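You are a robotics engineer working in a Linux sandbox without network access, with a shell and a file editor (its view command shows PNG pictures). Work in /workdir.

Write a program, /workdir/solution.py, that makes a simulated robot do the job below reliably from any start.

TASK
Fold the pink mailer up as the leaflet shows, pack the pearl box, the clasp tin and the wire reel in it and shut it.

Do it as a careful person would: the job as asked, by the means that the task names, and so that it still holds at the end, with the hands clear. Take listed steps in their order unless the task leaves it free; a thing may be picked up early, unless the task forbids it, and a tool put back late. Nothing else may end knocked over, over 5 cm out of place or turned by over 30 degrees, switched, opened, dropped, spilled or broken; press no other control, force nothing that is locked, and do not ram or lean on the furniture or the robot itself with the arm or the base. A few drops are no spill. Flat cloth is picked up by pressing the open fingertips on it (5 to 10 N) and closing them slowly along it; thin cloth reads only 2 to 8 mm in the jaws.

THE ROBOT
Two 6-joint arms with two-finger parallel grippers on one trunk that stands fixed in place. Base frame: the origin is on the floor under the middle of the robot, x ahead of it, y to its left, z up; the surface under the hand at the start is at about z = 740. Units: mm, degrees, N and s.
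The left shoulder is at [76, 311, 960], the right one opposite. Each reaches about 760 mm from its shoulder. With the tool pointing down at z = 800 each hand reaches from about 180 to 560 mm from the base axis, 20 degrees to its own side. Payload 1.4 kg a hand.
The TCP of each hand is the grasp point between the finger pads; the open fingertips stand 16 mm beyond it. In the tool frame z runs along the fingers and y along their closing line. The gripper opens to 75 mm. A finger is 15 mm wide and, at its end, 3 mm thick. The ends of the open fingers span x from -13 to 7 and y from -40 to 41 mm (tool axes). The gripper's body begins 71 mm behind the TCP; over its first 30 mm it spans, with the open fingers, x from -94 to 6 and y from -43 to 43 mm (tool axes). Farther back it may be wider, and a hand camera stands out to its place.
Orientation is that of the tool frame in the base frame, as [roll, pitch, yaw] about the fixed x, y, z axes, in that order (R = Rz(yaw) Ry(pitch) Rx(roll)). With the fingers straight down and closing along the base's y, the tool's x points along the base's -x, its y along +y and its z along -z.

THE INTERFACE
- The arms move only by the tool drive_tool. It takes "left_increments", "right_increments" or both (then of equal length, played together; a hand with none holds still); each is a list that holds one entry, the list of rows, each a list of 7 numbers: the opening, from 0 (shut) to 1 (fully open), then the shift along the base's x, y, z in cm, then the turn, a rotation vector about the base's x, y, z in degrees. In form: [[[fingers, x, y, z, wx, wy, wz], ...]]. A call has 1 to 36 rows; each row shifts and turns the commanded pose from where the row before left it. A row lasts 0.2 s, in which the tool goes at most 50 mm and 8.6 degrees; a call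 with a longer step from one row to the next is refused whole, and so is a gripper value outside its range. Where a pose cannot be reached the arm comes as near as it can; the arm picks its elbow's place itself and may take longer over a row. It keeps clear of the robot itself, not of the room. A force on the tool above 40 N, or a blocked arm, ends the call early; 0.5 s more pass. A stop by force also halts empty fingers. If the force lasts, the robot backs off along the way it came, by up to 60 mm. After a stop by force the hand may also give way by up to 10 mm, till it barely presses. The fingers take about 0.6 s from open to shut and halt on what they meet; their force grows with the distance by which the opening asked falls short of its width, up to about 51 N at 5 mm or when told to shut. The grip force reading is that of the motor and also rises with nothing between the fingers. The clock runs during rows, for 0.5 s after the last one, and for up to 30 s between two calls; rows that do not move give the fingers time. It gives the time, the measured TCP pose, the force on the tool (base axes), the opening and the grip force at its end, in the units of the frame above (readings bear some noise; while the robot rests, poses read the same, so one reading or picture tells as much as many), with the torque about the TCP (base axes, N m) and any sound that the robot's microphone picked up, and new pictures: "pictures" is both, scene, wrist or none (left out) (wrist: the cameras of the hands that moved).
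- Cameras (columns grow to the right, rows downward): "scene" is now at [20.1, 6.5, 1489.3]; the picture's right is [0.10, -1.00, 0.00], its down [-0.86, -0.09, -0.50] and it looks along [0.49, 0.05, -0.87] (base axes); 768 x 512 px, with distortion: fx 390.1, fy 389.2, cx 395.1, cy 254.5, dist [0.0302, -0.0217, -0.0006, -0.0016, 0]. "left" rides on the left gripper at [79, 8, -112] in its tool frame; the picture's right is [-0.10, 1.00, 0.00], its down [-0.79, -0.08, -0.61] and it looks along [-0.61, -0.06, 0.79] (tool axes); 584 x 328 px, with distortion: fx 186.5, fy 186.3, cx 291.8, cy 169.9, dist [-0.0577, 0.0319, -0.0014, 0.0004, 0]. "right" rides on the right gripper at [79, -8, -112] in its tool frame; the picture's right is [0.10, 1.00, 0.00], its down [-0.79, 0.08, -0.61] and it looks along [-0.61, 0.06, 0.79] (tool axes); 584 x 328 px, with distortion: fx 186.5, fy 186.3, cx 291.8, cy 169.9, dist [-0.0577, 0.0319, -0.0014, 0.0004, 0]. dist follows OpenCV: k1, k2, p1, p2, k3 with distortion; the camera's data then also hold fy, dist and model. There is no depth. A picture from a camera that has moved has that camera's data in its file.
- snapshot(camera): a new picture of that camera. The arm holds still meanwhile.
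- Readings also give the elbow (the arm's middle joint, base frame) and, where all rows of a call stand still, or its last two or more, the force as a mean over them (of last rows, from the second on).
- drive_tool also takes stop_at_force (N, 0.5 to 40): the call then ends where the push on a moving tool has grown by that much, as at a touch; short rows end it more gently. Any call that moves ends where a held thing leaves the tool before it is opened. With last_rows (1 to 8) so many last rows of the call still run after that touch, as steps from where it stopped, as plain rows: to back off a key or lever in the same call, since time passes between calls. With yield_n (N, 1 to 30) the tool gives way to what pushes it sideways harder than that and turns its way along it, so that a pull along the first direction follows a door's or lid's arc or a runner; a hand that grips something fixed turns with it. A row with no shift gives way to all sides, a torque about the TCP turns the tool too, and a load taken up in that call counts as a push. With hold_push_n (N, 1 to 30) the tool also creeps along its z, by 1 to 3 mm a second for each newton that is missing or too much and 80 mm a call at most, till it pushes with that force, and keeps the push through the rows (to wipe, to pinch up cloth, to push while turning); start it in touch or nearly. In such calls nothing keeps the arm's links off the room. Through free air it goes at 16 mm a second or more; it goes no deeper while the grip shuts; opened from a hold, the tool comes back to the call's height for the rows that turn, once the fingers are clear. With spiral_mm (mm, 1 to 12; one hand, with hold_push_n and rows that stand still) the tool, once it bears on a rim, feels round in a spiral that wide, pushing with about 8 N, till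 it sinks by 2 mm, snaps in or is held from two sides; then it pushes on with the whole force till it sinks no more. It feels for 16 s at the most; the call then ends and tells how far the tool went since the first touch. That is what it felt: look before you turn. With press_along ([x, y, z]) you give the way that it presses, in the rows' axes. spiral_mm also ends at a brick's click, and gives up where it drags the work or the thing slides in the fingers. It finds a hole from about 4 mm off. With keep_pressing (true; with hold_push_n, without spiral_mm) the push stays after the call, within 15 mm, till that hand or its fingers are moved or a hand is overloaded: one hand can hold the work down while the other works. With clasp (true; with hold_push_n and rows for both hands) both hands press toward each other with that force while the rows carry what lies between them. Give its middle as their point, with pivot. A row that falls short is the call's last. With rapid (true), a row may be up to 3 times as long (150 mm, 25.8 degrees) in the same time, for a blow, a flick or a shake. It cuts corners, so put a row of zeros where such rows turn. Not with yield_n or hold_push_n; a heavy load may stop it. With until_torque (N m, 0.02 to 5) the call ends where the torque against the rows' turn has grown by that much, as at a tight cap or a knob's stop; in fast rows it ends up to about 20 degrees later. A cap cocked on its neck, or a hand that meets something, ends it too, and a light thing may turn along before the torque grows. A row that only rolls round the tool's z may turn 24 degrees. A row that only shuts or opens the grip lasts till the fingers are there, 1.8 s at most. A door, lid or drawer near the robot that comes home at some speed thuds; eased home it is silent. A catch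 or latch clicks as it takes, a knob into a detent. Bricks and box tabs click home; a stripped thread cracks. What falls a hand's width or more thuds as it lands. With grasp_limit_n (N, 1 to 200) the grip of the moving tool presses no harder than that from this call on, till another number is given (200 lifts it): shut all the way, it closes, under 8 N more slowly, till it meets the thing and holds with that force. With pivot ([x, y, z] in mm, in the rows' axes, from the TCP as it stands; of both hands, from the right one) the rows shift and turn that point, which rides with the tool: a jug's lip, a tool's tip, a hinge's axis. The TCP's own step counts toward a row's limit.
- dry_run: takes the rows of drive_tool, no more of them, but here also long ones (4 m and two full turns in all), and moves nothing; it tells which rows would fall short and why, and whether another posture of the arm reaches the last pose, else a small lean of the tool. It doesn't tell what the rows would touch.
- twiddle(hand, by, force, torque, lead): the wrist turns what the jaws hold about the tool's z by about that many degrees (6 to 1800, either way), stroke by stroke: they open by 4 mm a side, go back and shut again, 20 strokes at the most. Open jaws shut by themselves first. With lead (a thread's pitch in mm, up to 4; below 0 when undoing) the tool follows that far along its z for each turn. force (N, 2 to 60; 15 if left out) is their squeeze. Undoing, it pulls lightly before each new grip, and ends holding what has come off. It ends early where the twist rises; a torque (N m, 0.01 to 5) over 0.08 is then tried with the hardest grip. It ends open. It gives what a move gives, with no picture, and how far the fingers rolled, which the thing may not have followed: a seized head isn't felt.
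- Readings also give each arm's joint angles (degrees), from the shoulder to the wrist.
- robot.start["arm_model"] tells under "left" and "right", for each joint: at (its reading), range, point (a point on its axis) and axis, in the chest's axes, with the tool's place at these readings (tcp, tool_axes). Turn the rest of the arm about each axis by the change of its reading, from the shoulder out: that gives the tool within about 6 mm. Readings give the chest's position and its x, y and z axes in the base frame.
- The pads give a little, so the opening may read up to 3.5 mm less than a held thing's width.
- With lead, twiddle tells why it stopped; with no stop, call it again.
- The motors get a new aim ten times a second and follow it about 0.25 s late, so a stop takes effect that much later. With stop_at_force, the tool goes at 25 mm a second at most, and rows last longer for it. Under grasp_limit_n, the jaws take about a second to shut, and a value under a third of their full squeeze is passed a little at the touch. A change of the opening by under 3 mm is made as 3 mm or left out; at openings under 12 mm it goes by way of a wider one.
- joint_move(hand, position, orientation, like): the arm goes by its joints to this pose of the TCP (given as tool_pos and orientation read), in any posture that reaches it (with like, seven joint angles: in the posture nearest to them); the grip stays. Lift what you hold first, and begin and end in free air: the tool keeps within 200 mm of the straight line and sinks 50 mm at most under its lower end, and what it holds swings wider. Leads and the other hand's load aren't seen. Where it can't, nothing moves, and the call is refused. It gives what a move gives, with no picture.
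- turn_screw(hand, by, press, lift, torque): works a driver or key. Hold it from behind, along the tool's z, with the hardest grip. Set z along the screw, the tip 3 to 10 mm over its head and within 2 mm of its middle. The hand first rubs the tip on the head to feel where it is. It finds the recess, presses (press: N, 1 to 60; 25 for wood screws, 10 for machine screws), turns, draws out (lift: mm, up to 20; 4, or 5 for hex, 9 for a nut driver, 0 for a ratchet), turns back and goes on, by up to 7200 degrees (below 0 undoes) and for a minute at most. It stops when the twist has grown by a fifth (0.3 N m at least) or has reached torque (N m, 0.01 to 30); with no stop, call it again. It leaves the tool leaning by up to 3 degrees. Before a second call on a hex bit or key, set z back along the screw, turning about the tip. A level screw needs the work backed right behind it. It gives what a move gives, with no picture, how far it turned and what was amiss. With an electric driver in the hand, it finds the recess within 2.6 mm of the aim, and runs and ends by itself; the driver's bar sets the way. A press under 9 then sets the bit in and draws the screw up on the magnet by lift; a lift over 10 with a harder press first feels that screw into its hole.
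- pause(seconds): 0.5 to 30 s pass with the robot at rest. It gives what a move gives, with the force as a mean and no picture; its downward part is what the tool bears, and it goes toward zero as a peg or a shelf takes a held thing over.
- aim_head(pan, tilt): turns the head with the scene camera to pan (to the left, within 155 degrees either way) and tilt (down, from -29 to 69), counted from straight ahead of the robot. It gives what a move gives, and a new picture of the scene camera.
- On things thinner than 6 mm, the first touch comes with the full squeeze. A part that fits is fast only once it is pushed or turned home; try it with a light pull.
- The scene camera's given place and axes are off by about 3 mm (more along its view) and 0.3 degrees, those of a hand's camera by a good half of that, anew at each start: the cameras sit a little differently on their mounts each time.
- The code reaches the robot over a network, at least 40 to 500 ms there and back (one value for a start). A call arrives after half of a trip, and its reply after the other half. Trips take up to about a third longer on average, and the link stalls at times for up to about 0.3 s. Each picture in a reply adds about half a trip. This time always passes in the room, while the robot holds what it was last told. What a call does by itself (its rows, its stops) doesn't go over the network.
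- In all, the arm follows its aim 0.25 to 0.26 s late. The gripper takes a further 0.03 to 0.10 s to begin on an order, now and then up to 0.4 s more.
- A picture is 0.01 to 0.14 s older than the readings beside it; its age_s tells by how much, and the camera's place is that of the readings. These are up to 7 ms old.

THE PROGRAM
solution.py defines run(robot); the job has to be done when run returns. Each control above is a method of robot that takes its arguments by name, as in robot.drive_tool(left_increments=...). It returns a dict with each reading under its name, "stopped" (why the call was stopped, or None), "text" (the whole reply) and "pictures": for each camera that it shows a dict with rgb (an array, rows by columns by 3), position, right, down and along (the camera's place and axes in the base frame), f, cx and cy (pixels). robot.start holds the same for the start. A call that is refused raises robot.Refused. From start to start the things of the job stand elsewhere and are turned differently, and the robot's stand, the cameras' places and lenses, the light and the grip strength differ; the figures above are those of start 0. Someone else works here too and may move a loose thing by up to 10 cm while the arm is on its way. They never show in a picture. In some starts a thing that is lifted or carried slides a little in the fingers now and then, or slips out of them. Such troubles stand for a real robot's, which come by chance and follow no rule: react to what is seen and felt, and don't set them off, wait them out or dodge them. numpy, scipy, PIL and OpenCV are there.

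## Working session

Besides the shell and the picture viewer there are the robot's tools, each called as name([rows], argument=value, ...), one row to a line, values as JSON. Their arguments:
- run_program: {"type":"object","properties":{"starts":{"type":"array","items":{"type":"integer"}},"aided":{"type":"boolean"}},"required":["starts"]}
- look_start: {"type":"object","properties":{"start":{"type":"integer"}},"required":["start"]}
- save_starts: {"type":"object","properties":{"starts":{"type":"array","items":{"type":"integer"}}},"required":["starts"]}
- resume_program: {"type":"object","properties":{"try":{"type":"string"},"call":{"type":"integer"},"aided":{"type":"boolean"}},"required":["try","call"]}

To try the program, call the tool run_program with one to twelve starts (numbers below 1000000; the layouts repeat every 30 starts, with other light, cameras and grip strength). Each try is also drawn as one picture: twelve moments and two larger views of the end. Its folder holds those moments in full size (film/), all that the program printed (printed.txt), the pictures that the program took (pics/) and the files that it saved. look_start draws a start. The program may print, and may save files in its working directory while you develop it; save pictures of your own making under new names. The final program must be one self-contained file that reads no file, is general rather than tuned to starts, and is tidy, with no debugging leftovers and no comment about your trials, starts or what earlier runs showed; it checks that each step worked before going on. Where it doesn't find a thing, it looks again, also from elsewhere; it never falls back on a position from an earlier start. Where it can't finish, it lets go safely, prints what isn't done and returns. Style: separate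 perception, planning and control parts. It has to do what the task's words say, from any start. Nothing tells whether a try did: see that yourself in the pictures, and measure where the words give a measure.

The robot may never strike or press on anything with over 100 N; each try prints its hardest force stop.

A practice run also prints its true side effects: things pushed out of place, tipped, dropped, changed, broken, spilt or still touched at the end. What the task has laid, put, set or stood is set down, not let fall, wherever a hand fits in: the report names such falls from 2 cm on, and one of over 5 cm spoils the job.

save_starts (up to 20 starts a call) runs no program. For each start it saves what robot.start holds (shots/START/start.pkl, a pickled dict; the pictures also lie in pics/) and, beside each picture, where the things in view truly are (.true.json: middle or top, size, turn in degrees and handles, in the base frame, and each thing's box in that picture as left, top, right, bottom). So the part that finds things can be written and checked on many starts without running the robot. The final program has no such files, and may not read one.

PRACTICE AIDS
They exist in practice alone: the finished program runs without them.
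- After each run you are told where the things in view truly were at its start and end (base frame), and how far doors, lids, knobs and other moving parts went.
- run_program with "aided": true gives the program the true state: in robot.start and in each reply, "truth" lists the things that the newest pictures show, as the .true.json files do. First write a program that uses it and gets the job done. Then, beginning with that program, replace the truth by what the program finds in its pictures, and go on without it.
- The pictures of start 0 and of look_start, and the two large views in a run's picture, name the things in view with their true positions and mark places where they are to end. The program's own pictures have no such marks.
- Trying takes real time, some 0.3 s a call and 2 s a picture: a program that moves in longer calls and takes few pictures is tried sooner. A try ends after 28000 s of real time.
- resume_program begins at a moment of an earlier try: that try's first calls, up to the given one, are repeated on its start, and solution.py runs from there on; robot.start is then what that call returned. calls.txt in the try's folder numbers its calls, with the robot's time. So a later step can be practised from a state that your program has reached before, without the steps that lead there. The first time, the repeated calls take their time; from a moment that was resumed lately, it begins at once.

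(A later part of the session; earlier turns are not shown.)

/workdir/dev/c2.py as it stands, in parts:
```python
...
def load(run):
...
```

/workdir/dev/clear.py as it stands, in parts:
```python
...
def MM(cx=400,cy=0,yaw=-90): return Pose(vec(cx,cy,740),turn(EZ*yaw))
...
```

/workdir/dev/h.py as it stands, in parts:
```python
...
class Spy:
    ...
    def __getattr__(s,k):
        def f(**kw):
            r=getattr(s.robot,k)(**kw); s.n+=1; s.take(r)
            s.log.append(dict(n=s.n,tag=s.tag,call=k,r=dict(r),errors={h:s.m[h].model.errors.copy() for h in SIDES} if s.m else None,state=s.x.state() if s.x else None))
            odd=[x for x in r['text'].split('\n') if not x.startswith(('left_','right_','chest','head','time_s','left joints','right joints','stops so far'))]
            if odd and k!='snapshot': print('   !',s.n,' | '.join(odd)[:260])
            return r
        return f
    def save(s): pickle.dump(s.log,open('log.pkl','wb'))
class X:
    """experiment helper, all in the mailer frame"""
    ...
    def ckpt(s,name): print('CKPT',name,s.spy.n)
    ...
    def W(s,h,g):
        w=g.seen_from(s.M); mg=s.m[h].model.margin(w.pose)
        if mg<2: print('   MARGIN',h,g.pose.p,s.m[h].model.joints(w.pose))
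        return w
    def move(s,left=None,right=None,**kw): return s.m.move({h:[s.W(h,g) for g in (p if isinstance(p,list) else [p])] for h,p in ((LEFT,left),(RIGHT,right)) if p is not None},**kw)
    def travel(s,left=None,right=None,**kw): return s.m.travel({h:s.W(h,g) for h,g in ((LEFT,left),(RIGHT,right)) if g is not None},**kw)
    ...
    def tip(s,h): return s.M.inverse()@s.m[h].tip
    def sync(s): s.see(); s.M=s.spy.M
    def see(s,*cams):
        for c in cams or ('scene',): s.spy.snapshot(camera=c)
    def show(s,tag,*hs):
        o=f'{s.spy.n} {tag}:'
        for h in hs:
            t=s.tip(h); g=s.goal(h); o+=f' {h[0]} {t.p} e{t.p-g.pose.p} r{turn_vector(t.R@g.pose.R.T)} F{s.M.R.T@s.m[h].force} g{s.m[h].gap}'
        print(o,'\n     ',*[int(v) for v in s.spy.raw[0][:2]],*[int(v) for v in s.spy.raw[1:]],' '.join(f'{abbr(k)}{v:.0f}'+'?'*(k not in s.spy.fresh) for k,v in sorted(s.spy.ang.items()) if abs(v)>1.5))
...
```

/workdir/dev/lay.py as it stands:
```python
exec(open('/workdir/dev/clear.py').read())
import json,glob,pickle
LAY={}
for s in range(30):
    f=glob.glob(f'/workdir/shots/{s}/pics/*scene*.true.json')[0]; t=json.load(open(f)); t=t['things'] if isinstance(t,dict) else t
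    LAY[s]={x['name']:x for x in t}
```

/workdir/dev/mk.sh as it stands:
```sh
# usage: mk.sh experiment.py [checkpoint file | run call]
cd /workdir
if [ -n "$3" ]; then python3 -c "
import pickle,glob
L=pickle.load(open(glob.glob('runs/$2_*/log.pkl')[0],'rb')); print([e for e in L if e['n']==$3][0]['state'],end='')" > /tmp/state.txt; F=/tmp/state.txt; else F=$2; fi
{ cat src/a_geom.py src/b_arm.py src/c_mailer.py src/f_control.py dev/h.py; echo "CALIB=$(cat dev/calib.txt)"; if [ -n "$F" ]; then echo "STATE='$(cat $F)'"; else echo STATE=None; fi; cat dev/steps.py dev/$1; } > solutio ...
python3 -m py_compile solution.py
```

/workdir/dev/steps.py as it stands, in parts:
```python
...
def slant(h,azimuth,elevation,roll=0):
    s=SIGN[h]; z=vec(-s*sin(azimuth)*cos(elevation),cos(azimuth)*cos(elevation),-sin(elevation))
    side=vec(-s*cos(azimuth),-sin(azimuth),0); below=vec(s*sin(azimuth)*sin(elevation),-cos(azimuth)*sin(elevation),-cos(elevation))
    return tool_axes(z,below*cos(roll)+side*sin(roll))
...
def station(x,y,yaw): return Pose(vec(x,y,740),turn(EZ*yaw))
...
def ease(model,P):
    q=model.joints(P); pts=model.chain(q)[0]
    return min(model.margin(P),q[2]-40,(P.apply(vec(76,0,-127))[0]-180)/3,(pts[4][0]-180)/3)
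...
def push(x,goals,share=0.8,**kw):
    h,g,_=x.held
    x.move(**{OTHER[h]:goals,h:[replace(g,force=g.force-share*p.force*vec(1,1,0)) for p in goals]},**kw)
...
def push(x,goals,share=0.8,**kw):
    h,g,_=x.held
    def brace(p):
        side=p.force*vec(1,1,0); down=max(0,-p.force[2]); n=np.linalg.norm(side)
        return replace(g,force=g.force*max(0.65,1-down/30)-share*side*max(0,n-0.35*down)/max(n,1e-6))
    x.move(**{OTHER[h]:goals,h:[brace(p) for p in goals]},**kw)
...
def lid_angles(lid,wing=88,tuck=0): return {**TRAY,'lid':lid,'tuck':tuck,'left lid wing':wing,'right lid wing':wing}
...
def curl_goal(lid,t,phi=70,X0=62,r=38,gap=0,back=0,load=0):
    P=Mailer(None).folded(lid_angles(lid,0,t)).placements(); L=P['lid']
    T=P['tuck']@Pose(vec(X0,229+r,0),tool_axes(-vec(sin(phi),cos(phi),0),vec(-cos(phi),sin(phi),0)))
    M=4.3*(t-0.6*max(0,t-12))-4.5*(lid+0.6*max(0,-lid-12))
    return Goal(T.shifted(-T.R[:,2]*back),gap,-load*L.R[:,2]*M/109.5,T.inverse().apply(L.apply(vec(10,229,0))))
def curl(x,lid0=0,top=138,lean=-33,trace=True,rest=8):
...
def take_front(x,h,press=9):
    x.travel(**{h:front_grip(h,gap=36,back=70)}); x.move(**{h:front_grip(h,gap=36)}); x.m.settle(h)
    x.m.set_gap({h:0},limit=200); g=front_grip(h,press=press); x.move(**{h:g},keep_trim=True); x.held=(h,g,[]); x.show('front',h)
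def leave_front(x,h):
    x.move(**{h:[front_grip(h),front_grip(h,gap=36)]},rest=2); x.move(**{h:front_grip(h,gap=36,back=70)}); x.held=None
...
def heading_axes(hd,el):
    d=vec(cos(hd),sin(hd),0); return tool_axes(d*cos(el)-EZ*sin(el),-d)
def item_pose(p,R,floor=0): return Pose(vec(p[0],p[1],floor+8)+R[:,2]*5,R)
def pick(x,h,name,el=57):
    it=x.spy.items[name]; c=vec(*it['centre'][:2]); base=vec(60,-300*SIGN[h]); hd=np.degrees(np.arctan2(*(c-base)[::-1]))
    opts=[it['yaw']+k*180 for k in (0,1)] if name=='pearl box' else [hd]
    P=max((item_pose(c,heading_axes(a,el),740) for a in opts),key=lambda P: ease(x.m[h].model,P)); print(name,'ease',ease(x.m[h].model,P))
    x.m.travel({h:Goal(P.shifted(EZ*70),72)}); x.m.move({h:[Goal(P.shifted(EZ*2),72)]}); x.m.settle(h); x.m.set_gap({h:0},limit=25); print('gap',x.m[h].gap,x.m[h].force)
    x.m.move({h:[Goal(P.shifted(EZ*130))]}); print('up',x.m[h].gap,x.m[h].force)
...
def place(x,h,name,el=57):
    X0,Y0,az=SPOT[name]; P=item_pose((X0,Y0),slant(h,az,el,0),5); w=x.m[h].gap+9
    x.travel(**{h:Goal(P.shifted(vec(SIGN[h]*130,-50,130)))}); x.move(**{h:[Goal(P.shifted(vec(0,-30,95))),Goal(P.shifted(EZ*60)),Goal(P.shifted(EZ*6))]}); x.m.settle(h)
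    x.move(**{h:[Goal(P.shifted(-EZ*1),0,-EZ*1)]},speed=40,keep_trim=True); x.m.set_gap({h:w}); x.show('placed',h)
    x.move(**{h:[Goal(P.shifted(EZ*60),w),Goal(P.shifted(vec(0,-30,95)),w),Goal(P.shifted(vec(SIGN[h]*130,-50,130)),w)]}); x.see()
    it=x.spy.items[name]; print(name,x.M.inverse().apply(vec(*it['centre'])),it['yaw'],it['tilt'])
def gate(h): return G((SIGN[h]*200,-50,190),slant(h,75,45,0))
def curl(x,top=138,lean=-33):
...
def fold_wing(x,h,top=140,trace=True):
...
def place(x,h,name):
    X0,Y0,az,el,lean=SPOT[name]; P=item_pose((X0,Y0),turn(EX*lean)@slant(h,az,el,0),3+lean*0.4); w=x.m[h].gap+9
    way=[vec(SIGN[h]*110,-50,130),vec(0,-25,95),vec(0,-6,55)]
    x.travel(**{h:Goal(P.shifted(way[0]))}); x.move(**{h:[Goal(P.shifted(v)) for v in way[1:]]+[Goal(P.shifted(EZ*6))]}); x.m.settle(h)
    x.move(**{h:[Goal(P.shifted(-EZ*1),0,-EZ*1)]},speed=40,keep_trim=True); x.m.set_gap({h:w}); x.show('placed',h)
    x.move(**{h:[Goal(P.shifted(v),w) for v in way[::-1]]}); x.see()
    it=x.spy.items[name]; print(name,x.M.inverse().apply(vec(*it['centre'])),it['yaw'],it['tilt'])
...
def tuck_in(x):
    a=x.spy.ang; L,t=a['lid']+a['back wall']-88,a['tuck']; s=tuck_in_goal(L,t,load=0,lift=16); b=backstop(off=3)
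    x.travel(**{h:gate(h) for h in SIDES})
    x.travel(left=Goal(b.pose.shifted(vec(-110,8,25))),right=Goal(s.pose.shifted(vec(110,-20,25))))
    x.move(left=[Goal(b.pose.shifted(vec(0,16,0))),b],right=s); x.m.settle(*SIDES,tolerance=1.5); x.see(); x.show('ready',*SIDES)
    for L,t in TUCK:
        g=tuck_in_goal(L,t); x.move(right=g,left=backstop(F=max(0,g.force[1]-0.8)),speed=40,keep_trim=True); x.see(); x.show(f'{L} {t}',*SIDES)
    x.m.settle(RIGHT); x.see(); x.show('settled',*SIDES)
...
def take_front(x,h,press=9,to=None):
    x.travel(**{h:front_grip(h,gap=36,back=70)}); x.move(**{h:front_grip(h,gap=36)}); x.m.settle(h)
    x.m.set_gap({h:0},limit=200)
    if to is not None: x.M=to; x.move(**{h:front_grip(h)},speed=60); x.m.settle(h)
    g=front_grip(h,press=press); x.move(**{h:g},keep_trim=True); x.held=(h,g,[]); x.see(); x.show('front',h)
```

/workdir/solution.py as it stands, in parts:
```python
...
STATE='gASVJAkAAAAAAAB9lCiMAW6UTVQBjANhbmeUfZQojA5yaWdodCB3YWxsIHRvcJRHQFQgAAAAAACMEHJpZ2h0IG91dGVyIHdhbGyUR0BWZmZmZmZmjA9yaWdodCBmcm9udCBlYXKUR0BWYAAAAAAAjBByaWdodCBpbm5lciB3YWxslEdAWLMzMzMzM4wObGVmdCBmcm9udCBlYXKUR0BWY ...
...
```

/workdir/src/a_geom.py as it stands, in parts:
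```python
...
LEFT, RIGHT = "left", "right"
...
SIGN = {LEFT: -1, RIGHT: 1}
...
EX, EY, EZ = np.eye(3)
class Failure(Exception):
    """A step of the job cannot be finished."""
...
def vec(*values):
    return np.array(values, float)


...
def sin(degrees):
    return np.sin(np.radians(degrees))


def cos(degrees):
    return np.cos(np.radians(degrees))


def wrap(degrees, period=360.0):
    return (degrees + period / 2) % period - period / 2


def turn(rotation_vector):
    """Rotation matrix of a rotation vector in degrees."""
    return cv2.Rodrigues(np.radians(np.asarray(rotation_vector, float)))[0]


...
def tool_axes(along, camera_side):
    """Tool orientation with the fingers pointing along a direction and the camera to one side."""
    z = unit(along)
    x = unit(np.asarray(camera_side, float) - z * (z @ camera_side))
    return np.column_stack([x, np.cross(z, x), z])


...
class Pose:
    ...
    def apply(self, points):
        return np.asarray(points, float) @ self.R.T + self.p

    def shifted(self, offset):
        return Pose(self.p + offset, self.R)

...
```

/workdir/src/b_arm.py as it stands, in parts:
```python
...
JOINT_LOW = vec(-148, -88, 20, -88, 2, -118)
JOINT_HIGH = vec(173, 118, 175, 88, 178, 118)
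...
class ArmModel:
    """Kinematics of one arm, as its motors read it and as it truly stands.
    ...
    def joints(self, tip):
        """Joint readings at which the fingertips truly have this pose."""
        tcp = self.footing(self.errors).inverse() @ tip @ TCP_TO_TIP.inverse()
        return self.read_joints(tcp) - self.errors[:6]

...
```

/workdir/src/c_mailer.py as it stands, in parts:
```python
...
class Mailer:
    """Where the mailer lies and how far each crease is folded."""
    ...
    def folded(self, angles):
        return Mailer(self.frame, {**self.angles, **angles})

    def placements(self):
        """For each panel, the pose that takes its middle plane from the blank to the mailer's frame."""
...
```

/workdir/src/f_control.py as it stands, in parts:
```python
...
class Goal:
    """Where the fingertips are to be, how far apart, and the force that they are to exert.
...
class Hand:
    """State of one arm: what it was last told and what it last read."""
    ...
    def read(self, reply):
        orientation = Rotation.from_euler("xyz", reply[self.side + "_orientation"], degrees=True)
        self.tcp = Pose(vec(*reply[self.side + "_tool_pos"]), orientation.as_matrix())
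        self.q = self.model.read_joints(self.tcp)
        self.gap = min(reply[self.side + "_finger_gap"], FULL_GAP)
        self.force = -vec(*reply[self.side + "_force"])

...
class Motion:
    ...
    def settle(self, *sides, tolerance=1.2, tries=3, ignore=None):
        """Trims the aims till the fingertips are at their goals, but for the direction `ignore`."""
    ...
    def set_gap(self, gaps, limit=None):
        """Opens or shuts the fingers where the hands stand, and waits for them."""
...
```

View /workdir/pics/t.png

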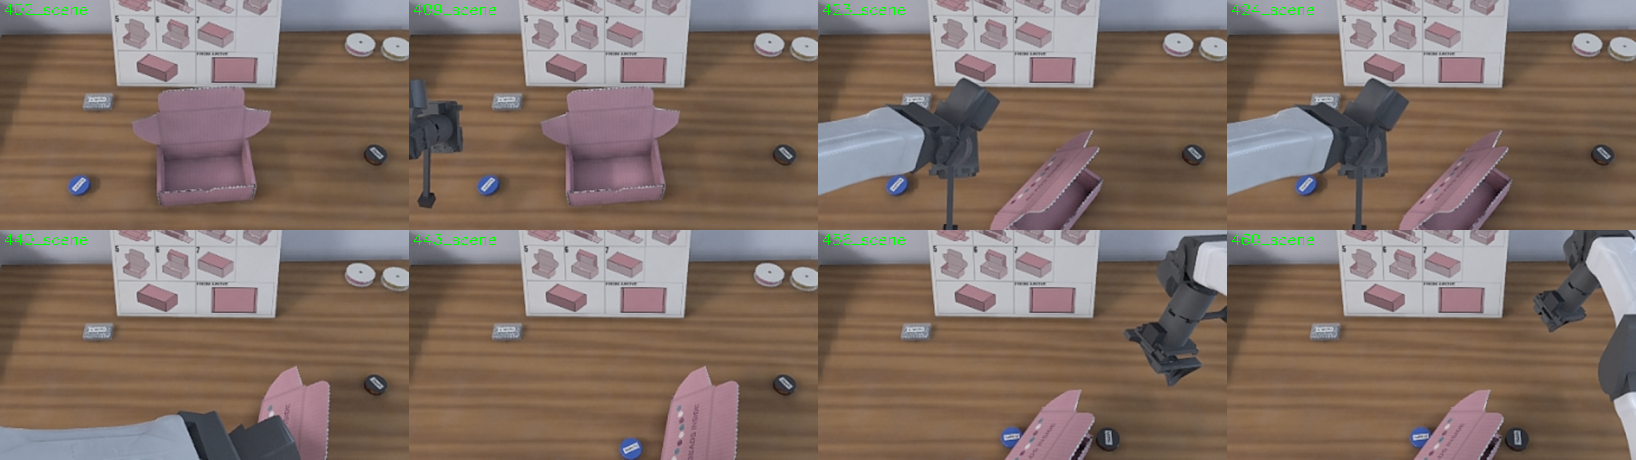

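```bash
cd /workdir; python3 - <<'E'
s=open('dev/h.py').read()
s=s.replace("""            if odd and k!='snapshot': print('   !',s.n,' | '.join(odd)[:260])
""","""            if odd and k!='snapshot': print('   !',s.n,' | '.join(odd)[:260])
            if r.get('stopped'): raise Failure('stopped')
""")
s=s.replace("if mg<2: print('   MARGIN',h,g.pose.p,s.m[h].model.joints(w.pose))","if mg<2: print('   MARGIN',h,g.pose.p,s.m[h].model.joints(w.pose))\n        if mg<-6: raise Failure('margin')")
open('dev/h.py','w').write(s)
E
cat >> dev/steps.py <<'E'
def grasps(model,h,c,yaw=None,el=None):
    hd=np.degrees(np.arctan2(*(c-model.foot[:2])[::-1])); out=[]
    turns=[(hd+d,abs(d)*0.05) for d in (0,-30,30,-60,60,-90,90)] if yaw is None else [(yaw+k+d,abs(d)*0.9) for k in (0,180) for d in (0,-12,12,-24,24)]
    for a,cost in turns:
        for e in ([el] if el else (90,82,74,66,57,50,45)):
            for lean in ([0] if el else (0,-6,6,-12,12)):
                R=turn(vec(cos(a),sin(a),0)*lean)@heading_axes(a,e); P=item_pose(c,R,740+abs(lean)*0.3); E=min(ease(model,P)+8,ease(model,P.shifted(EZ*60))+8)
                if E>0: out.append((cost+abs(lean)*2+abs(e-70)*0.1+2*max(0,15-E),a-hd,e,lean,E,P))
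    return sorted(out,key=lambda o:o[0])
def pick(x,h,name,el=None):
    it=x.spy.items[name]; c=vec(*it['centre'][:2]); o=grasps(x.m[h].model,h,c,it['yaw'] if name=='pearl box' else None,el)[0]; P=o[-1]; print(name,np.round(o[:-1]))
    x.m.travel({h:Goal(P.shifted(EZ*60),68)}); x.m.move({h:[Goal(P.shifted(EZ*2),68)]}); x.m.settle(h); x.m.set_gap({h:0},limit=25); print('gap',x.m[h].gap,x.m[h].force)
    x.m.move({h:[Goal(P.shifted(EZ*60))]}); print('up',x.m[h].gap,x.m[h].force)
    if x.m[h].gap<35: raise Failure('missed')
    return o
def put(x,h,o,to):
    model=x.m[h].model; hd=np.degrees(np.arctan2(*(vec(*to)-model.foot[:2])[::-1])); R=turn(vec(cos(hd),sin(hd),0)*o[3]*0)@heading_axes(hd,o[2]); P=item_pose(to,R,740)
    x.m.travel({h:Goal(P.shifted(EZ*60))}); x.m.move({h:[Goal(P.shifted(EZ*6))]}); x.m.settle(h); x.m.move({h:[Goal(P.shifted(-EZ),0,-EZ)]},speed=40,keep_trim=True)
    x.m.set_gap({h:68}); x.m.move({h:[Goal(P.shifted(EZ*70),68)]}); x.m.travel({h:Goal(Pose(vec(270,-SIGN[h]*400,930),tool_axes(-EZ,-EX)),68)}); x.see()
E
python3 - <<'E'
exec(open('/workdir/dev/lay.py').read())
for s,d in LAY.items():
    o=f'{s:2d}'
    for n in ('pearl box','clasp tin','wire reel'):
        x=d[n]; h=LEFT if x['centre'][1]>0 else RIGHT
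        g=grasps(ArmModel(h),h,vec(*x['centre'][:2]),x['yaw'] if n=='pearl box' else None)
        o+=' | '+(' '.join(f'{wrap(v):4.0f}' for v in g[0][:5]) if g else 'NONE')
    print(o)
E
cat > dev/e34.py <<'E'
def run(robot):
    x=X(robot,8,STATE)
    try:
        x.sync()
        put(x,LEFT,pick(x,LEFT,'pearl box'),(500,440)); pick(x,LEFT,'pearl box',57); x.travel(left=gate(LEFT)); place(x,LEFT,'pearl box'); x.sync()
        x.travel(left=gate(LEFT)); pick(x,LEFT,'clasp tin',74); x.travel(left=gate(LEFT)); place(x,LEFT,'clasp tin'); x.travel(left=gate(LEFT)); x.sync()
        pick(x,RIGHT,'wire reel',74); x.travel(right=gate(RIGHT)); place(x,RIGHT,'wire reel'); x.travel(right=gate(RIGHT)); x.sync(); x.ckpt('packed')
        take_front(x,LEFT,to=station(412,0,-90)); curl(x); x.ckpt('curled'); fold_wing(x,RIGHT); x.travel(right=gate(RIGHT)); leave_front(x,LEFT); x.travel(left=gate(LEFT)); x.sync(); x.ckpt('right wing')
        take_front(x,RIGHT); fold_wing(x,LEFT); x.travel(left=gate(LEFT)); leave_front(x,RIGHT); x.sync(); x.ckpt('left wing')
        tuck_in(x); x.ckpt('in')
    except Failure as e: print('FAIL',e)
    finally: x.spy.save()
E
sh dev/mk.sh e34.py 058 340
```

```text
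 0 |    0   44   74    0   60 |    0    0   74    0   35 |    0    0   74    0   61
 1 |    0  -39   74    0   18 |    0    0   74    0   60 |    0    0   74    0   51
 2 |    0   49   74    0   33 |    0    0   66    0   28 |    0    0   74    0   51
 3 |    0   25   74    0   60 |    0    0   74    0   39 |    0    0   74    0   52
 4 |    0   -0   74    0   33 |    1    0   57    0   28 |    1    0   57    0   31
 5 |    0   61   74    0   56 |    0    0   74    0   22 |    0    0   74    0   46
 6 |   13   59   50    0   24 |    2    0   50    0   29 |    1    0   57    0   25
 7 |    0   49   74    0   53 |    1    0   57    0   27 |    0    0   74    0   58
 8 |   48  -62   50   12   15 |    0    0   74    0   53 |    0    0   74    0   56
 9 |    0   69   74    0   57 |    1    0   57    0   32 |    0    0   74    0   37
10 |    0  -10   74    0   65 |    0    0   74    0   21 |    0    0   74    0   58
11 |    0   22   74    0   49 |    2   30   74    0   18 |    0    0   74    0   39
12 |    0   -9   74    0   49 |    0    0   74    0   64 |    0    0   74    0   38
13 |    0  -98   74    0   27 |    0    0   74    0   41 |    0    0   66    0   17
14 |    0  -47   74    0   41 |    2    0   50    0   21 |    0    0   74    0   35
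15 |    0   19   74    0   60 |    0    0   66    0   34 |    0    0   74    0   38
16 |    0   72   74    0   51 |    2    0   50    0   33 |    0    0   74    0   40
17 |    0  -30   74    0   20 |    0    0   74    0   49 |    2   30   74    0   18
18 |    0  -32   74    0   43 |    1    0   57    0   24 |    2    0   50    0   29
19 |    0    9   74    0   23 |    0    0   74    0   52 |    0    0   74    0   34
20 |    0   -8   74    0   59 |    0    0   66    0   30 |    0    0   74    0   52
21 |    0   33   74    0   28 |    0    0   74    0   29 |    0    0   74    0   19
22 |    0   77   74    0   49 |    0    0   74    0   21 |    0    0   74    0   64
23 |   13  -62   50    0   19 |    0    0   74    0   63 |    0    0   74    0   61
24 |    0  -76   74    0   50 |    0    0   66    0   31 |    0    0   74    0   61
25 |    0  -97   74    0   29 |    0    0   66    0   36 |    0    0   74    0   63
26 |    0   38   74    0   37 |    1    0   82    0   19 |    0    0   74    0   64
27 |    0  103   74    0   22 |    0    0   74    0   51 |    0    0   74    0   44
28 |    0   53   74    0   48 |    0    0   74    0   45 |    0    0   74    0   61
29 |    0  -36   74    0   55 |    1    0   57    0   33 |    1    0   57    0   35
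```

resume_program(try="058_start8", call=340, aided=true)

```text
start 8: the program ran to its end; ended at 621 s after 4 calls; force stops 1, the hardest at 40 N; side effects: none; picture: runs/071_start8/film.png
truly, at the start (base frame, mm): pink mailer middle [394.0, -21.0, 741.0], turned -88.0 degrees; pearl box middle [666.0, 266.0, 748.0], turned 91.0 degrees; pink mailer inside top [398.0, -21.0, 743.0], turned -88.0 degrees; clasp tin middle [423.0, 296.0, 748.0], turned 148.0 degrees; wire reel middle [491.0, -398.0, 748.0], turned 29.0 degrees; pink mailer right wall top middle [400.0, -186.0, 741.0], turned to 0.0 degrees (shut 90.0, open 0.0); pink mailer right outer wall middle [399.0, -151.0, 741.0], turned to -0.0 degrees (shut 90.0, open 0.0); pink mailer right front ear middle [312.0, -144.0, 741.0], turned to -0.0 degrees (shut 90.0, open 0.0); pink mailer right inner wall middle [402.0, -220.0, 741.0], turned to 0.0 degrees (shut 90.0, open 0.0); pink mailer left front ear middle [303.0, 95.0, 741.0], turned to -0.0 degrees (shut 90.0, open 0.0); pink mailer left outer wall middle [389.0, 109.0, 741.0], turned to -0.0 degrees (shut 90.0, open 0.0); pink mailer left wall top middle [387.0, 144.0, 741.0], turned to 0.0 degrees (shut 90.0, open 0.0); pink mailer right back ear middle [485.0, -138.0, 741.0], turned to 0.0 degrees (shut 90.0, open 0.0); pink mailer left inner wall middle [386.0, 178.0, 741.0], turned to 0.0 degrees (shut 90.0, open 0.0); pink mailer front wall middle [306.0, -25.0, 741.0], turned to 0.0 degrees (shut 90.0, open 0.0); pink mailer left back ear middle [476.0, 102.0, 741.0], turned to 0.0 degrees (shut 90.0, open 0.0)
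truly, at the end (base frame, mm): pink mailer middle [439.0, -4.0, 741.0], turned -86.0 degrees; pearl box middle [666.0, 266.0, 748.0], turned 91.0 degrees; pink mailer inside top [443.0, -3.0, 743.0], turned -86.0 degrees; clasp tin middle [424.0, 268.0, 748.0], turned 147.0 degrees; wire reel middle [491.0, -398.0, 748.0], turned 29.0 degrees; pink mailer left lid wing middle [491.0, 110.0, 860.0], turned to 1.3 degrees (shut 90.0, open 0.0); pink mailer left outer wall middle [433.0, 95.0, 773.0], turned to 89.6 degrees (shut 90.0, open 0.0); pink mailer left inner wall middle [433.0, 87.0, 775.0], turned to 98.3 degrees (shut 90.0, open 0.0); pink mailer left wall top middle [433.0, 91.0, 805.0], turned to 80.9 degrees (shut 90.0, open 0.0); leaflet middle [812.0, 12.0, 873.0], turned -92.0 degrees; pink mailer back wall middle [496.0, 0.0, 773.0], turned to 89.2 degrees (shut 90.0, open 0.0); pink mailer lid middle [499.0, 0.0, 859.0], turned to -1.5 degrees (shut 90.0, open 0.0); pink mailer tuck flap middle [503.0, 0.0, 942.0], turned to -0.8 degrees (shut 90.0, open 0.0); pink mailer right wall top middle [445.0, -99.0, 805.0], turned to 80.5 degrees (shut 90.0, open 0.0); pink mailer right lid wing middle [507.0, -110.0, 860.0], turned to -2.7 degrees (shut 90.0, open 0.0); pink mailer right outer wall middle [446.0, -102.0, 773.0], turned to 89.6 degrees (shut 90.0, open 0.0)
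truly, parts that move: pink mailer right wall top turns from 90 (shut) to 0 (open) degrees: 0 at the start, 0 to 80.5 on the way, 80.5 at the end; pink mailer right outer wall turns from 90 (shut) to 0 (open) degrees: -0 at the start, -0 to 89.6 on the way, 89.6 at the end; pink mailer right front ear turns from 90 (shut) to 0 (open) degrees: -0 at the start, -0 to -0 on the way, -0 at the end; pink mailer right inner wall turns from 90 (shut) to 0 (open) degrees: 0 at the start, 0 to 98.8 on the way, 98.8 at the end; pink mailer left front ear turns from 90 (shut) to 0 (open) degrees: -0 at the start, -0 to -0 on the way, -0 at the end; pink mailer left outer wall turns from 90 (shut) to 0 (open) degrees: -0 at the start, -0 to 89.6 on the way, 89.6 at the end; pink mailer left wall top turns from 90 (shut) to 0 (open) degrees: 0 at the start, 0 to 80.9 on the way, 80.9 at the end; pink mailer right back ear turns from 90 (shut) to 0 (open) degrees: 0 at the start, 0 to 0 on the way, 0 at the end
pearl box [ 48. 298.  50.  12.  20.]
   ! 344 stopped in row 3 (left hand): the force on the tool passed its limit at 40 N (the readings are from after the stop); the commanded pose is now the measured one
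FAIL stopped
```

```bash
cd /workdir; tail -5 runs/071_start8/calls.txt | cut -c1-250; python3 - <<'E'
exec(open('/workdir/dev/clear.py').read())
import pickle
np.set_printoptions(precision=1)
L=pickle.load(open('runs/071_start8/log.pkl','rb'))
for e in L[1:]:
    r=e['r']; h=Hand(LEFT,r); h.model.errors=e['errors'][LEFT]; t=h.model.tip(h.q); print(e['n'],t.p,h.q,r['left_force'],r['time_s'],t.apply(vec(76,8,-127)))
E
ls runs/071_start8/film; python3 -c "
import cv2,glob,numpy as np
f=sorted(glob.glob('/workdir/runs/071_start8/film/*'))[-1]; im=cv2.imread(f); print(im.shape); cv2.imwrite('/workdir/pics/t.png',im)"
```

```text
340 613.1 s drive_tool
341 613.2 s snapshot
342 618.5 s drive_tool
343 619.6 s drive_tool
344 621.2 s drive_tool
342 [672.1 262.2 806. ] [ -2.7  63.9  49.5  37.9  56.  -64.9] [-3.8, -0.9, 1.2] 618.5 [610.8 388.3 854.1]
343 [666.4 263.4 801.9] [ -2.8  63.   52.   37.1  56.1 -65.4] [2.9, -0.2, -0.5] 619.6 [605.9 389.4 851.1]
344 [667.6 263.5 753.9] [ -2.7  67.   55.6  28.9  56.  -65.6] [0.7, 0.4, 0.0] 621.2 [607.  389.7 802.6]
00_609s.png
01_609s.png
02_609s.png
03_613s.png
04_613s.png
05_613s.png
06_613s.png
07_613s.png
08_613s.png
09_621s.png
10_621s.png
11_621s.png
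(400, 640, 3)
```

View /workdir/pics/t.png

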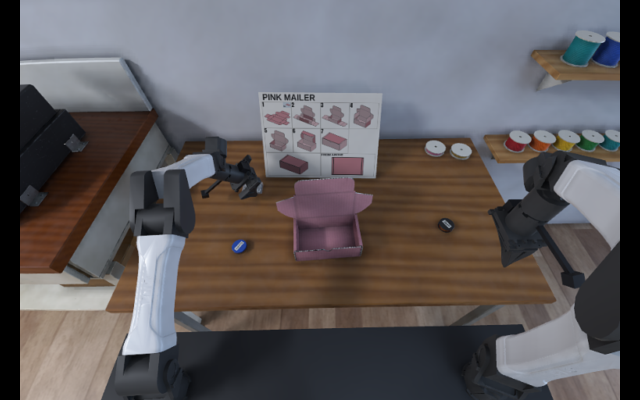

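```bash
cd /workdir; python3 - <<'E'
s=open('dev/steps.py').read()
s=s.replace("740+abs(lean)*0.3)","740+abs(lean)*0.45)")
s=s.replace("x.m.travel({h:Goal(P.shifted(EZ*60),68)}); x.m.move({h:[Goal(P.shifted(EZ*2),68)]}); x.m.settle(h); x.m.set_gap","x.m.travel({h:Goal(P.shifted(EZ*60),68)}); x.m.move({h:[Goal(P.shifted(EZ*22),68)]}); x.m.settle(h); x.m.move({h:[Goal(P.shifted(EZ*1),68)]},speed=35,keep_trim=True); x.m.set_gap")
s=s.replace("x.m.move({h:[Goal(P.shifted(EZ*6))]}); x.m.settle(h); x.m.move({h:[Goal(P.shifted(-EZ),0,-EZ)]},speed=40","x.m.move({h:[Goal(P.shifted(EZ*14))]}); x.m.settle(h); x.m.move({h:[Goal(P.shifted(EZ),0,-EZ*0.5)]},speed=25")
s=s.replace("+[Goal(P.shifted(EZ*6))]}); x.m.settle(h)\n    x.move(**{h:[Goal(P.shifted(-EZ*1),0,-EZ*1)]},speed=40","+[Goal(P.shifted(EZ*14))]},speed=90); x.m.settle(h)\n    x.move(**{h:[Goal(P.shifted(EZ*1),0,-EZ*0.5)]},speed=25")
open('dev/steps.py','w').write(s)
E
sh dev/mk.sh e34.py 058 340
```

```text
(no output)
```

resume_program(try="058_start8", call=340, aided=true)

```text
start 8: the program ran to its end; ended at 790 s after 103 calls; force stops 0; side effects: mailer front is still touched; mailer flap is still touched; picture: runs/072_start8/film.png
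truly, at the start (base frame, mm): pink mailer middle [394.0, -21.0, 741.0], turned -88.0 degrees; pearl box middle [666.0, 266.0, 748.0], turned 91.0 degrees; pink mailer inside top [398.0, -21.0, 743.0], turned -88.0 degrees; clasp tin middle [423.0, 296.0, 748.0], turned 148.0 degrees; wire reel middle [491.0, -398.0, 748.0], turned 29.0 degrees; pink mailer right wall top middle [400.0, -186.0, 741.0], turned to 0.0 degrees (shut 90.0, open 0.0); pink mailer right outer wall middle [399.0, -151.0, 741.0], turned to -0.0 degrees (shut 90.0, open 0.0); pink mailer right front ear middle [312.0, -144.0, 741.0], turned to -0.0 degrees (shut 90.0, open 0.0); pink mailer right inner wall middle [402.0, -220.0, 741.0], turned to 0.0 degrees (shut 90.0, open 0.0); pink mailer left front ear middle [303.0, 95.0, 741.0], turned to -0.0 degrees (shut 90.0, open 0.0); pink mailer left outer wall middle [389.0, 109.0, 741.0], turned to -0.0 degrees (shut 90.0, open 0.0); pink mailer left wall top middle [387.0, 144.0, 741.0], turned to 0.0 degrees (shut 90.0, open 0.0); pink mailer right back ear middle [485.0, -138.0, 741.0], turned to 0.0 degrees (shut 90.0, open 0.0); pink mailer left inner wall middle [386.0, 178.0, 741.0], turned to 0.0 degrees (shut 90.0, open 0.0); pink mailer front wall middle [306.0, -25.0, 741.0], turned to 0.0 degrees (shut 90.0, open 0.0); pink mailer left back ear middle [476.0, 102.0, 741.0], turned to 0.0 degrees (shut 90.0, open 0.0)
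truly, at the end (base frame, mm): pink mailer middle [410.0, 0.0, 741.0], turned -90.0 degrees; pearl box middle [413.0, 1.0, 751.0], turned 180.0 degrees; pink mailer inside top [414.0, 0.0, 743.0], turned -90.0 degrees; clasp tin middle [413.0, 49.0, 751.0], turned 63.0 degrees; wire reel middle [412.0, -50.0, 751.0], turned 132.0 degrees; pink mailer front wall middle [353.0, 0.0, 773.0], turned to 89.8 degrees (shut 90.0, open 0.0); pink mailer left inner wall middle [411.0, 91.0, 775.0], turned to 98.3 degrees (shut 90.0, open 0.0); pink mailer left wall top middle [411.0, 95.0, 805.0], turned to 81.0 degrees (shut 90.0, open 0.0); pink mailer tuck flap middle [474.0, -1.0, 942.0], turned to 1.3 degrees (shut 90.0, open 0.0); pink mailer left outer wall middle [411.0, 98.0, 773.0], turned to 89.6 degrees (shut 90.0, open 0.0); pink mailer right lid wing middle [471.0, -111.0, 860.0], turned to -2.7 degrees (shut 90.0, open 0.0); pink mailer lid middle [470.0, -1.0, 859.0], turned to -2.6 degrees (shut 90.0, open 0.0); pink mailer back wall middle [467.0, -1.0, 773.0], turned to 89.3 degrees (shut 90.0, open 0.0); pink mailer right inner wall middle [409.0, -92.0, 775.0], turned to 98.7 degrees (shut 90.0, open 0.0); pink mailer left lid wing middle [471.0, 110.0, 860.0], turned to 1.3 degrees (shut 90.0, open 0.0); pink mailer right wall top middle [409.0, -95.0, 805.0], turned to 80.5 degrees (shut 90.0, open 0.0)
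truly, parts that move: pink mailer right wall top turns from 90 (shut) to 0 (open) degrees: 0 at the start, 0 to 80.5 on the way, 80.5 at the end; pink mailer right outer wall turns from 90 (shut) to 0 (open) degrees: -0 at the start, -0 to 89.6 on the way, 89.6 at the end; pink mailer right front ear turns from 90 (shut) to 0 (open) degrees: -0 at the start, -0 to -0 on the way, -0 at the end; pink mailer right inner wall turns from 90 (shut) to 0 (open) degrees: 0 at the start, 0 to 98.8 on the way, 98.7 at the end; pink mailer left front ear turns from 90 (shut) to 0 (open) degrees: -0 at the start, -0 to -0 on the way, -0 at the end; pink mailer left outer wall turns from 90 (shut) to 0 (open) degrees: -0 at the start, -0 to 89.6 on the way, 89.6 at the end; pink mailer left wall top turns from 90 (shut) to 0 (open) degrees: 0 at the start, 0 to 81 on the way, 81 at the end; pink mailer right back ear turns from 90 (shut) to 0 (open) degrees: 0 at the start, 0 to 0 on the way, 0 at the end
pearl box [ 48. 298.  50.  12.  19.]
gap 46.2 [-0.8 -0.8 -0.3]
up 46.2 [-8.7 -0.9  0.9]
pearl box [ 1. -7. 57.  0. 72.]
gap 45.1 [ 1.5 -0.3 -0.4]
up 45.1 [2.1 0.7 1.8]
378 placed: l [ 0.6  8.2 14.7] e[0.6 0.5 6.9] r[ 0.2 -0.3 -0.2] F[ 0.6  1.  -1.1] g53.9 
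      439 -4 -86 0 BW89 FW89 LBE90? LFE90? LIW98 LOW90 LWT81 RBE90? RFE90? RIW99 RLW-3 ROW90 RWT80
pearl box [-0.8  3.1 11. ] -176.0 0
clasp tin [ 0.  0. 74.  0. 54.]
gap 42.2 [-1.   1.   0.9]
up 42.2 [-0.7 -0.   2.1]
398 placed: l [-48.9   4.8  16.3] e[0.7 1.9 4.6] r[ 0.5 -0.3 -0.1] F[ 0.6 -0.  -1.2] g51.9 
      439 -4 -86 0 BW89 FW89 LBE90? LFE90? LIW98 LOW90 LWT81 RBE90? RFE90? RIW99 RLW-3? ROW90 RWT80
clasp tin [-49.    1.4  11. ] 68.0 0
wire reel [ 0.  0. 74.  0. 60.]
gap 46.9 [-0.  -0.8 -0.6]
up 46.9 [0.6 0.5 1.3]
418 placed: r [52.1  2.8 18.6] e[ 0.4 -0.1  6.9] r[-0.   0.3 -0.3] F[ 0.8 -0.2 -0.3] g55.9 
      438 -4 -86 0 BW89 FW89 LBE90? LFE90? LIW98 LOW90 LWT81 RBE90? RFE90? RIW99 RLW-3 ROW90 RWT80
wire reel [50.2  0.5 11. ] 136.0 0
CKPT packed 422
433 front: l [-38.7 -56.   40.2] e[-0.7  1.   0.2] r[ 0.  -0.  -0.3] F[-1.6 -0.5 -7.9] g2.4 
      410 0 -90 0 BW89 FW90 LBE90? LFE90? LIW98 LOW90 LWT81 RBE90? RFE90? RIW99 RLW-3 ROW90 RWT80
443 grip: r [ 63.6  62.6 213. ] e[1.6 0.5 1. ] r[ 0.1  0.2 -0.1] F[0.9 1.2 1.1] g2.0 
      410 0 -90 0 BW89 FW90 LBE90? LFE90? LIW98 LOW90 LWT81 lid-3 RBE90? RFE90? RIW99 RLW-3 ROW90 RWT80
   MARGIN right [ 62.   84.5 145.6] [  7.6  57.7 114.  -95.9  28.9  90.1]
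FAIL margin
```

```bash
cd /workdir; python3 - <<'E'
exec(open('/workdir/dev/clear.py').read())
m=ArmModel(RIGHT); res=[]
for cx,cy,yaw in itertools.product((412,436),(0,40,80),(-100,-90,-80)):
  for phi in (60,66,72,78,84):
    M=MM(cx,cy,yaw); Q=np.array([m.joints(M@g.pose) for g in (curl_goal(0,0,phi,back=80),curl_goal(0,0,phi),curl_goal(-16,70,phi),curl_goal(-33,138,phi),curl_goal(20,68,phi))])
    mg=np.minimum(Q-JOINT_LOW,JOINT_HIGH-Q); res.append((mg.min(),cx,cy,yaw,phi,mg.min(0)))
for r in sorted(res,key=lambda r:-r[0])[:25]: print(r)
print([r for r in res if r[1:4]==(412,0,-90)])
E
```

```text
(np.float64(8.3706429712487), 412, 80, -80, 66, array([153.,  54.,  36.,   8.,  22.,   9.]))
(np.float64(6.489206416554822), 436, 80, -80, 72, array([155.,  49.,  21.,   6.,  16.,   7.]))
(np.float64(5.171576014914308), 436, 0, -90, 72, array([145.,  57.,  43.,   5.,  16.,   7.]))
(np.float64(4.336351862980479), 436, 80, -80, 66, array([154.,  51.,  17.,   4.,  22.,  11.]))
(np.float64(4.169618595120696), 412, 80, -80, 72, array([154.,  52.,  39.,  13.,  16.,   4.]))
(np.float64(3.8694195455959317), 412, 80, -80, 60, array([152.,  55.,  32.,   4.,  28.,  11.]))
(np.float64(1.7145861424011173), 412, 40, -80, 66, array([152.,  55.,  31.,   2.,  22.,  20.]))
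(np.float64(0.6327982105797503), 412, 0, -90, 72, array([145.,  59.,  37.,   1.,  16.,   6.]))
(np.float64(0.39142371983680846), 436, 0, -90, 66, array([145.,  58.,  38.,   0.,  22.,  11.]))
(np.float64(0.20127691845280538), 412, 40, -80, 60, array([153.,  56.,  29.,   0.,  28.,  20.]))
(np.float64(0.14268845414859754), 436, 40, -90, 66, array([151.,  58.,  40.,   3.,  22.,   0.]))
(np.float64(-0.010086729373384173), 436, 80, -80, 60, array([153.,  52.,  10.,  -0.,  28.,  13.]))
(np.float64(-0.7316589500370299), 412, 40, -80, 72, array([152.,  53.,  31.,  -1.,  16.,  18.]))
(np.float64(-1.2805362835588596), 412, 40, -90, 66, array([151.,  60.,  35.,  -1.,  22.,  -1.]))
(np.float64(-1.3259886905867404), 436, 40, -90, 60, array([152.,  58.,  36.,  -1.,  28.,   4.]))
(np.float64(-1.5941052623612535), 436, 0, -90, 78, array([144.,  56.,  48.,   9.,  11.,  -2.]))
(np.float64(-2.4314655156794203), 436, 80, -80, 78, array([155.,  46.,  22.,   6.,  10.,  -2.]))
(np.float64(-3.0234695456126133), 412, 0, -90, 78, array([144.,  59.,  42.,   5.,  11.,  -3.]))
(np.float64(-3.996491334541588), 436, 0, -90, 60, array([146.,  59.,  34.,  -4.,  28.,  13.]))
(np.float64(-4.148174222277788), 412, 0, -90, 66, array([145.,  60.,  32.,  -4.,  22.,  10.]))
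(np.float64(-4.3832552164037395), 436, 80, -90, 60, array([149.,  57.,  40.,   2.,  29.,  -4.]))
(np.float64(-5.4699811648098375), 412, 80, -80, 78, array([154.,  51.,  40.,  15.,  10.,  -5.]))
(np.float64(-5.770993782538625), 412, 40, -90, 60, array([152.,  60.,  31.,  -6.,  28.,   3.]))
(np.float64(-5.877409484060109), 412, 80, -90, 60, array([148.,  59.,  34.,  -3.,  29.,  -6.]))
(np.float64(-6.385076861440453), 436, 40, -90, 72, array([150.,  57.,  45.,   7.,  16.,  -6.]))
[(np.float64(-8.56926195560662), 412, 0, -90, 60, array([146.,  60.,  28.,  -9.,  28.,  12.])), (np.float64(-4.148174222277788), 412, 0, -90, 66, array([145.,  60.,  32.,  -4.,  22.,  10.])), (np.float64(0.6327982105797503), 412, 0, -90, 72, array([145.,  59.,  37.,   1.,  16.,   6.])), (np.float64(-3.0234695456126133), 412, 0, -90, 78, array([144.,  59.,  42.,   5.,  11.,  -3.])), (np.float64(-23.826477801367446), 412, 0, -90, 84, array([144.,  58.,  47.,   7.,   5., -24.]))]
```

```bash
cd /workdir; python3 - <<'E'
s=open('dev/steps.py').read()
s+='''
def curl(x,top=116,lean=-25,phi=68):
    h=RIGHT; lid0=x.spy.ang['lid']+x.spy.ang['back wall']-88; cg=lambda L,t,**k: curl_goal(L,t,phi,**k)
    if x.m[h].gap>4 or x.tip(h).p[0]>100:
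        x.travel(right=gate(h)); x.travel(right=cg(lid0,0,gap=36,back=80)); x.move(right=cg(lid0,0,gap=36)); x.m.settle(h)
        x.m.set_gap({h:0},limit=200); x.see(); x.show('grip',h)
    push(x,[cg(lean*s,top*s,load=1) for s in np.linspace(0,1,8)[1:]],speed=70)
    x.m.settle(h,tolerance=2); x.spy.pause(seconds=3); x.see(); x.show('held',h,LEFT)
    push(x,[cg(lean*0.8,top*0.8),cg(-10,72),cg(5,65),cg(16,62)],speed=80); x.spy.pause(seconds=1.5); x.see(); x.show('fwd',h)
    x.move(right=[cg(3,66),cg(3,66,gap=30),cg(3,66,gap=30,back=85)],speed=60); x.see(); x.show('off',h)
def tuck_in_goal(L,t,r=36,X0=-28,S=(55,66,-20),E=(38,36,-55),lift=5,load=1):
    P=Mailer(None).folded(lid_angles(L,88,t)).placements()['tuck']; n,u=P.R[:,2],P.R[:,1]
    R=slant(RIGHT,*(vec(*S)+(vec(*E)-S)*np.clip((L+t-76)/100,0,1)))
    N=(35+4.3*(t-60))/r; Ml=40+2.4*max(L,0)+1.5*max(0,L-25)
    T=np.clip((Ml-N*(r+109.5*cos(t)))/(109.5*sin(t)),-0.6*N,0.6*N)
    return Goal(Pose(P.apply(vec(X0,229+r,-lift)),R),0,load*(N*n+T*u))
TUCK=[(12,72),(25,80),(38,94),(48,109),(56,114),(63,113),(69,108)]
'''
open('dev/steps.py','w').write(s)
E
python3 - <<'E'
exec(open('/workdir/dev/clear.py').read())
m=ArmModel(RIGHT)
for cx in (412,425):
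  for phi in (64,68,72):
    M=MM(cx,0,-90); Q=np.array([m.joints(M@g.pose) for g in (curl_goal(0,0,phi,back=80),curl_goal(0,0,phi),curl_goal(-16,70,phi),curl_goal(-25,116,phi),curl_goal(16,62,phi))])
    mg=np.minimum(Q-JOINT_LOW,JOINT_HIGH-Q); print(cx,phi,mg.min(0))
for L,t in TUCK: print(L,t,tuck_in_goal(L,t).force.round(1).tolist())
E
cat > dev/e35.py <<'E'
def run(robot):
    x=X(robot,8,STATE)
    try:
        x.see(); curl(x); x.ckpt('curled'); fold_wing(x,RIGHT); x.travel(right=gate(RIGHT)); leave_front(x,LEFT); x.travel(left=gate(LEFT)); x.sync(); x.ckpt('right wing')
        take_front(x,RIGHT); fold_wing(x,LEFT); x.travel(left=gate(LEFT)); leave_front(x,RIGHT); x.sync(); x.ckpt('left wing')
        tuck_in(x); x.ckpt('in')
    except Failure as e: print('FAIL',e)
    finally: x.spy.save()
E
sh dev/mk.sh e35.py 072 443
```

```text
412 64 [146.  70.  33.   8.  24.  11.]
412 68 [145.  69.  36.  10.  20.   9.]
412 72 [145.  67.  39.  12.  16.   6.]
425 64 [146.  69.  36.  10.  24.  12.]
425 68 [145.  67.  39.  13.  20.  10.]
425 72 [145.  66.  42.  15.  16.   7.]
12 72 [0.0, 0.6, -2.5]
25 80 [0.0, 1.5, -3.1]
38 94 [0.0, 3.2, -3.9]
48 109 [0.0, 5.4, -4.5]
56 114 [0.0, 6.7, -4.3]
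63 113 [0.0, 7.0, -3.7]
69 108 [0.0, 6.5, -3.0]
```

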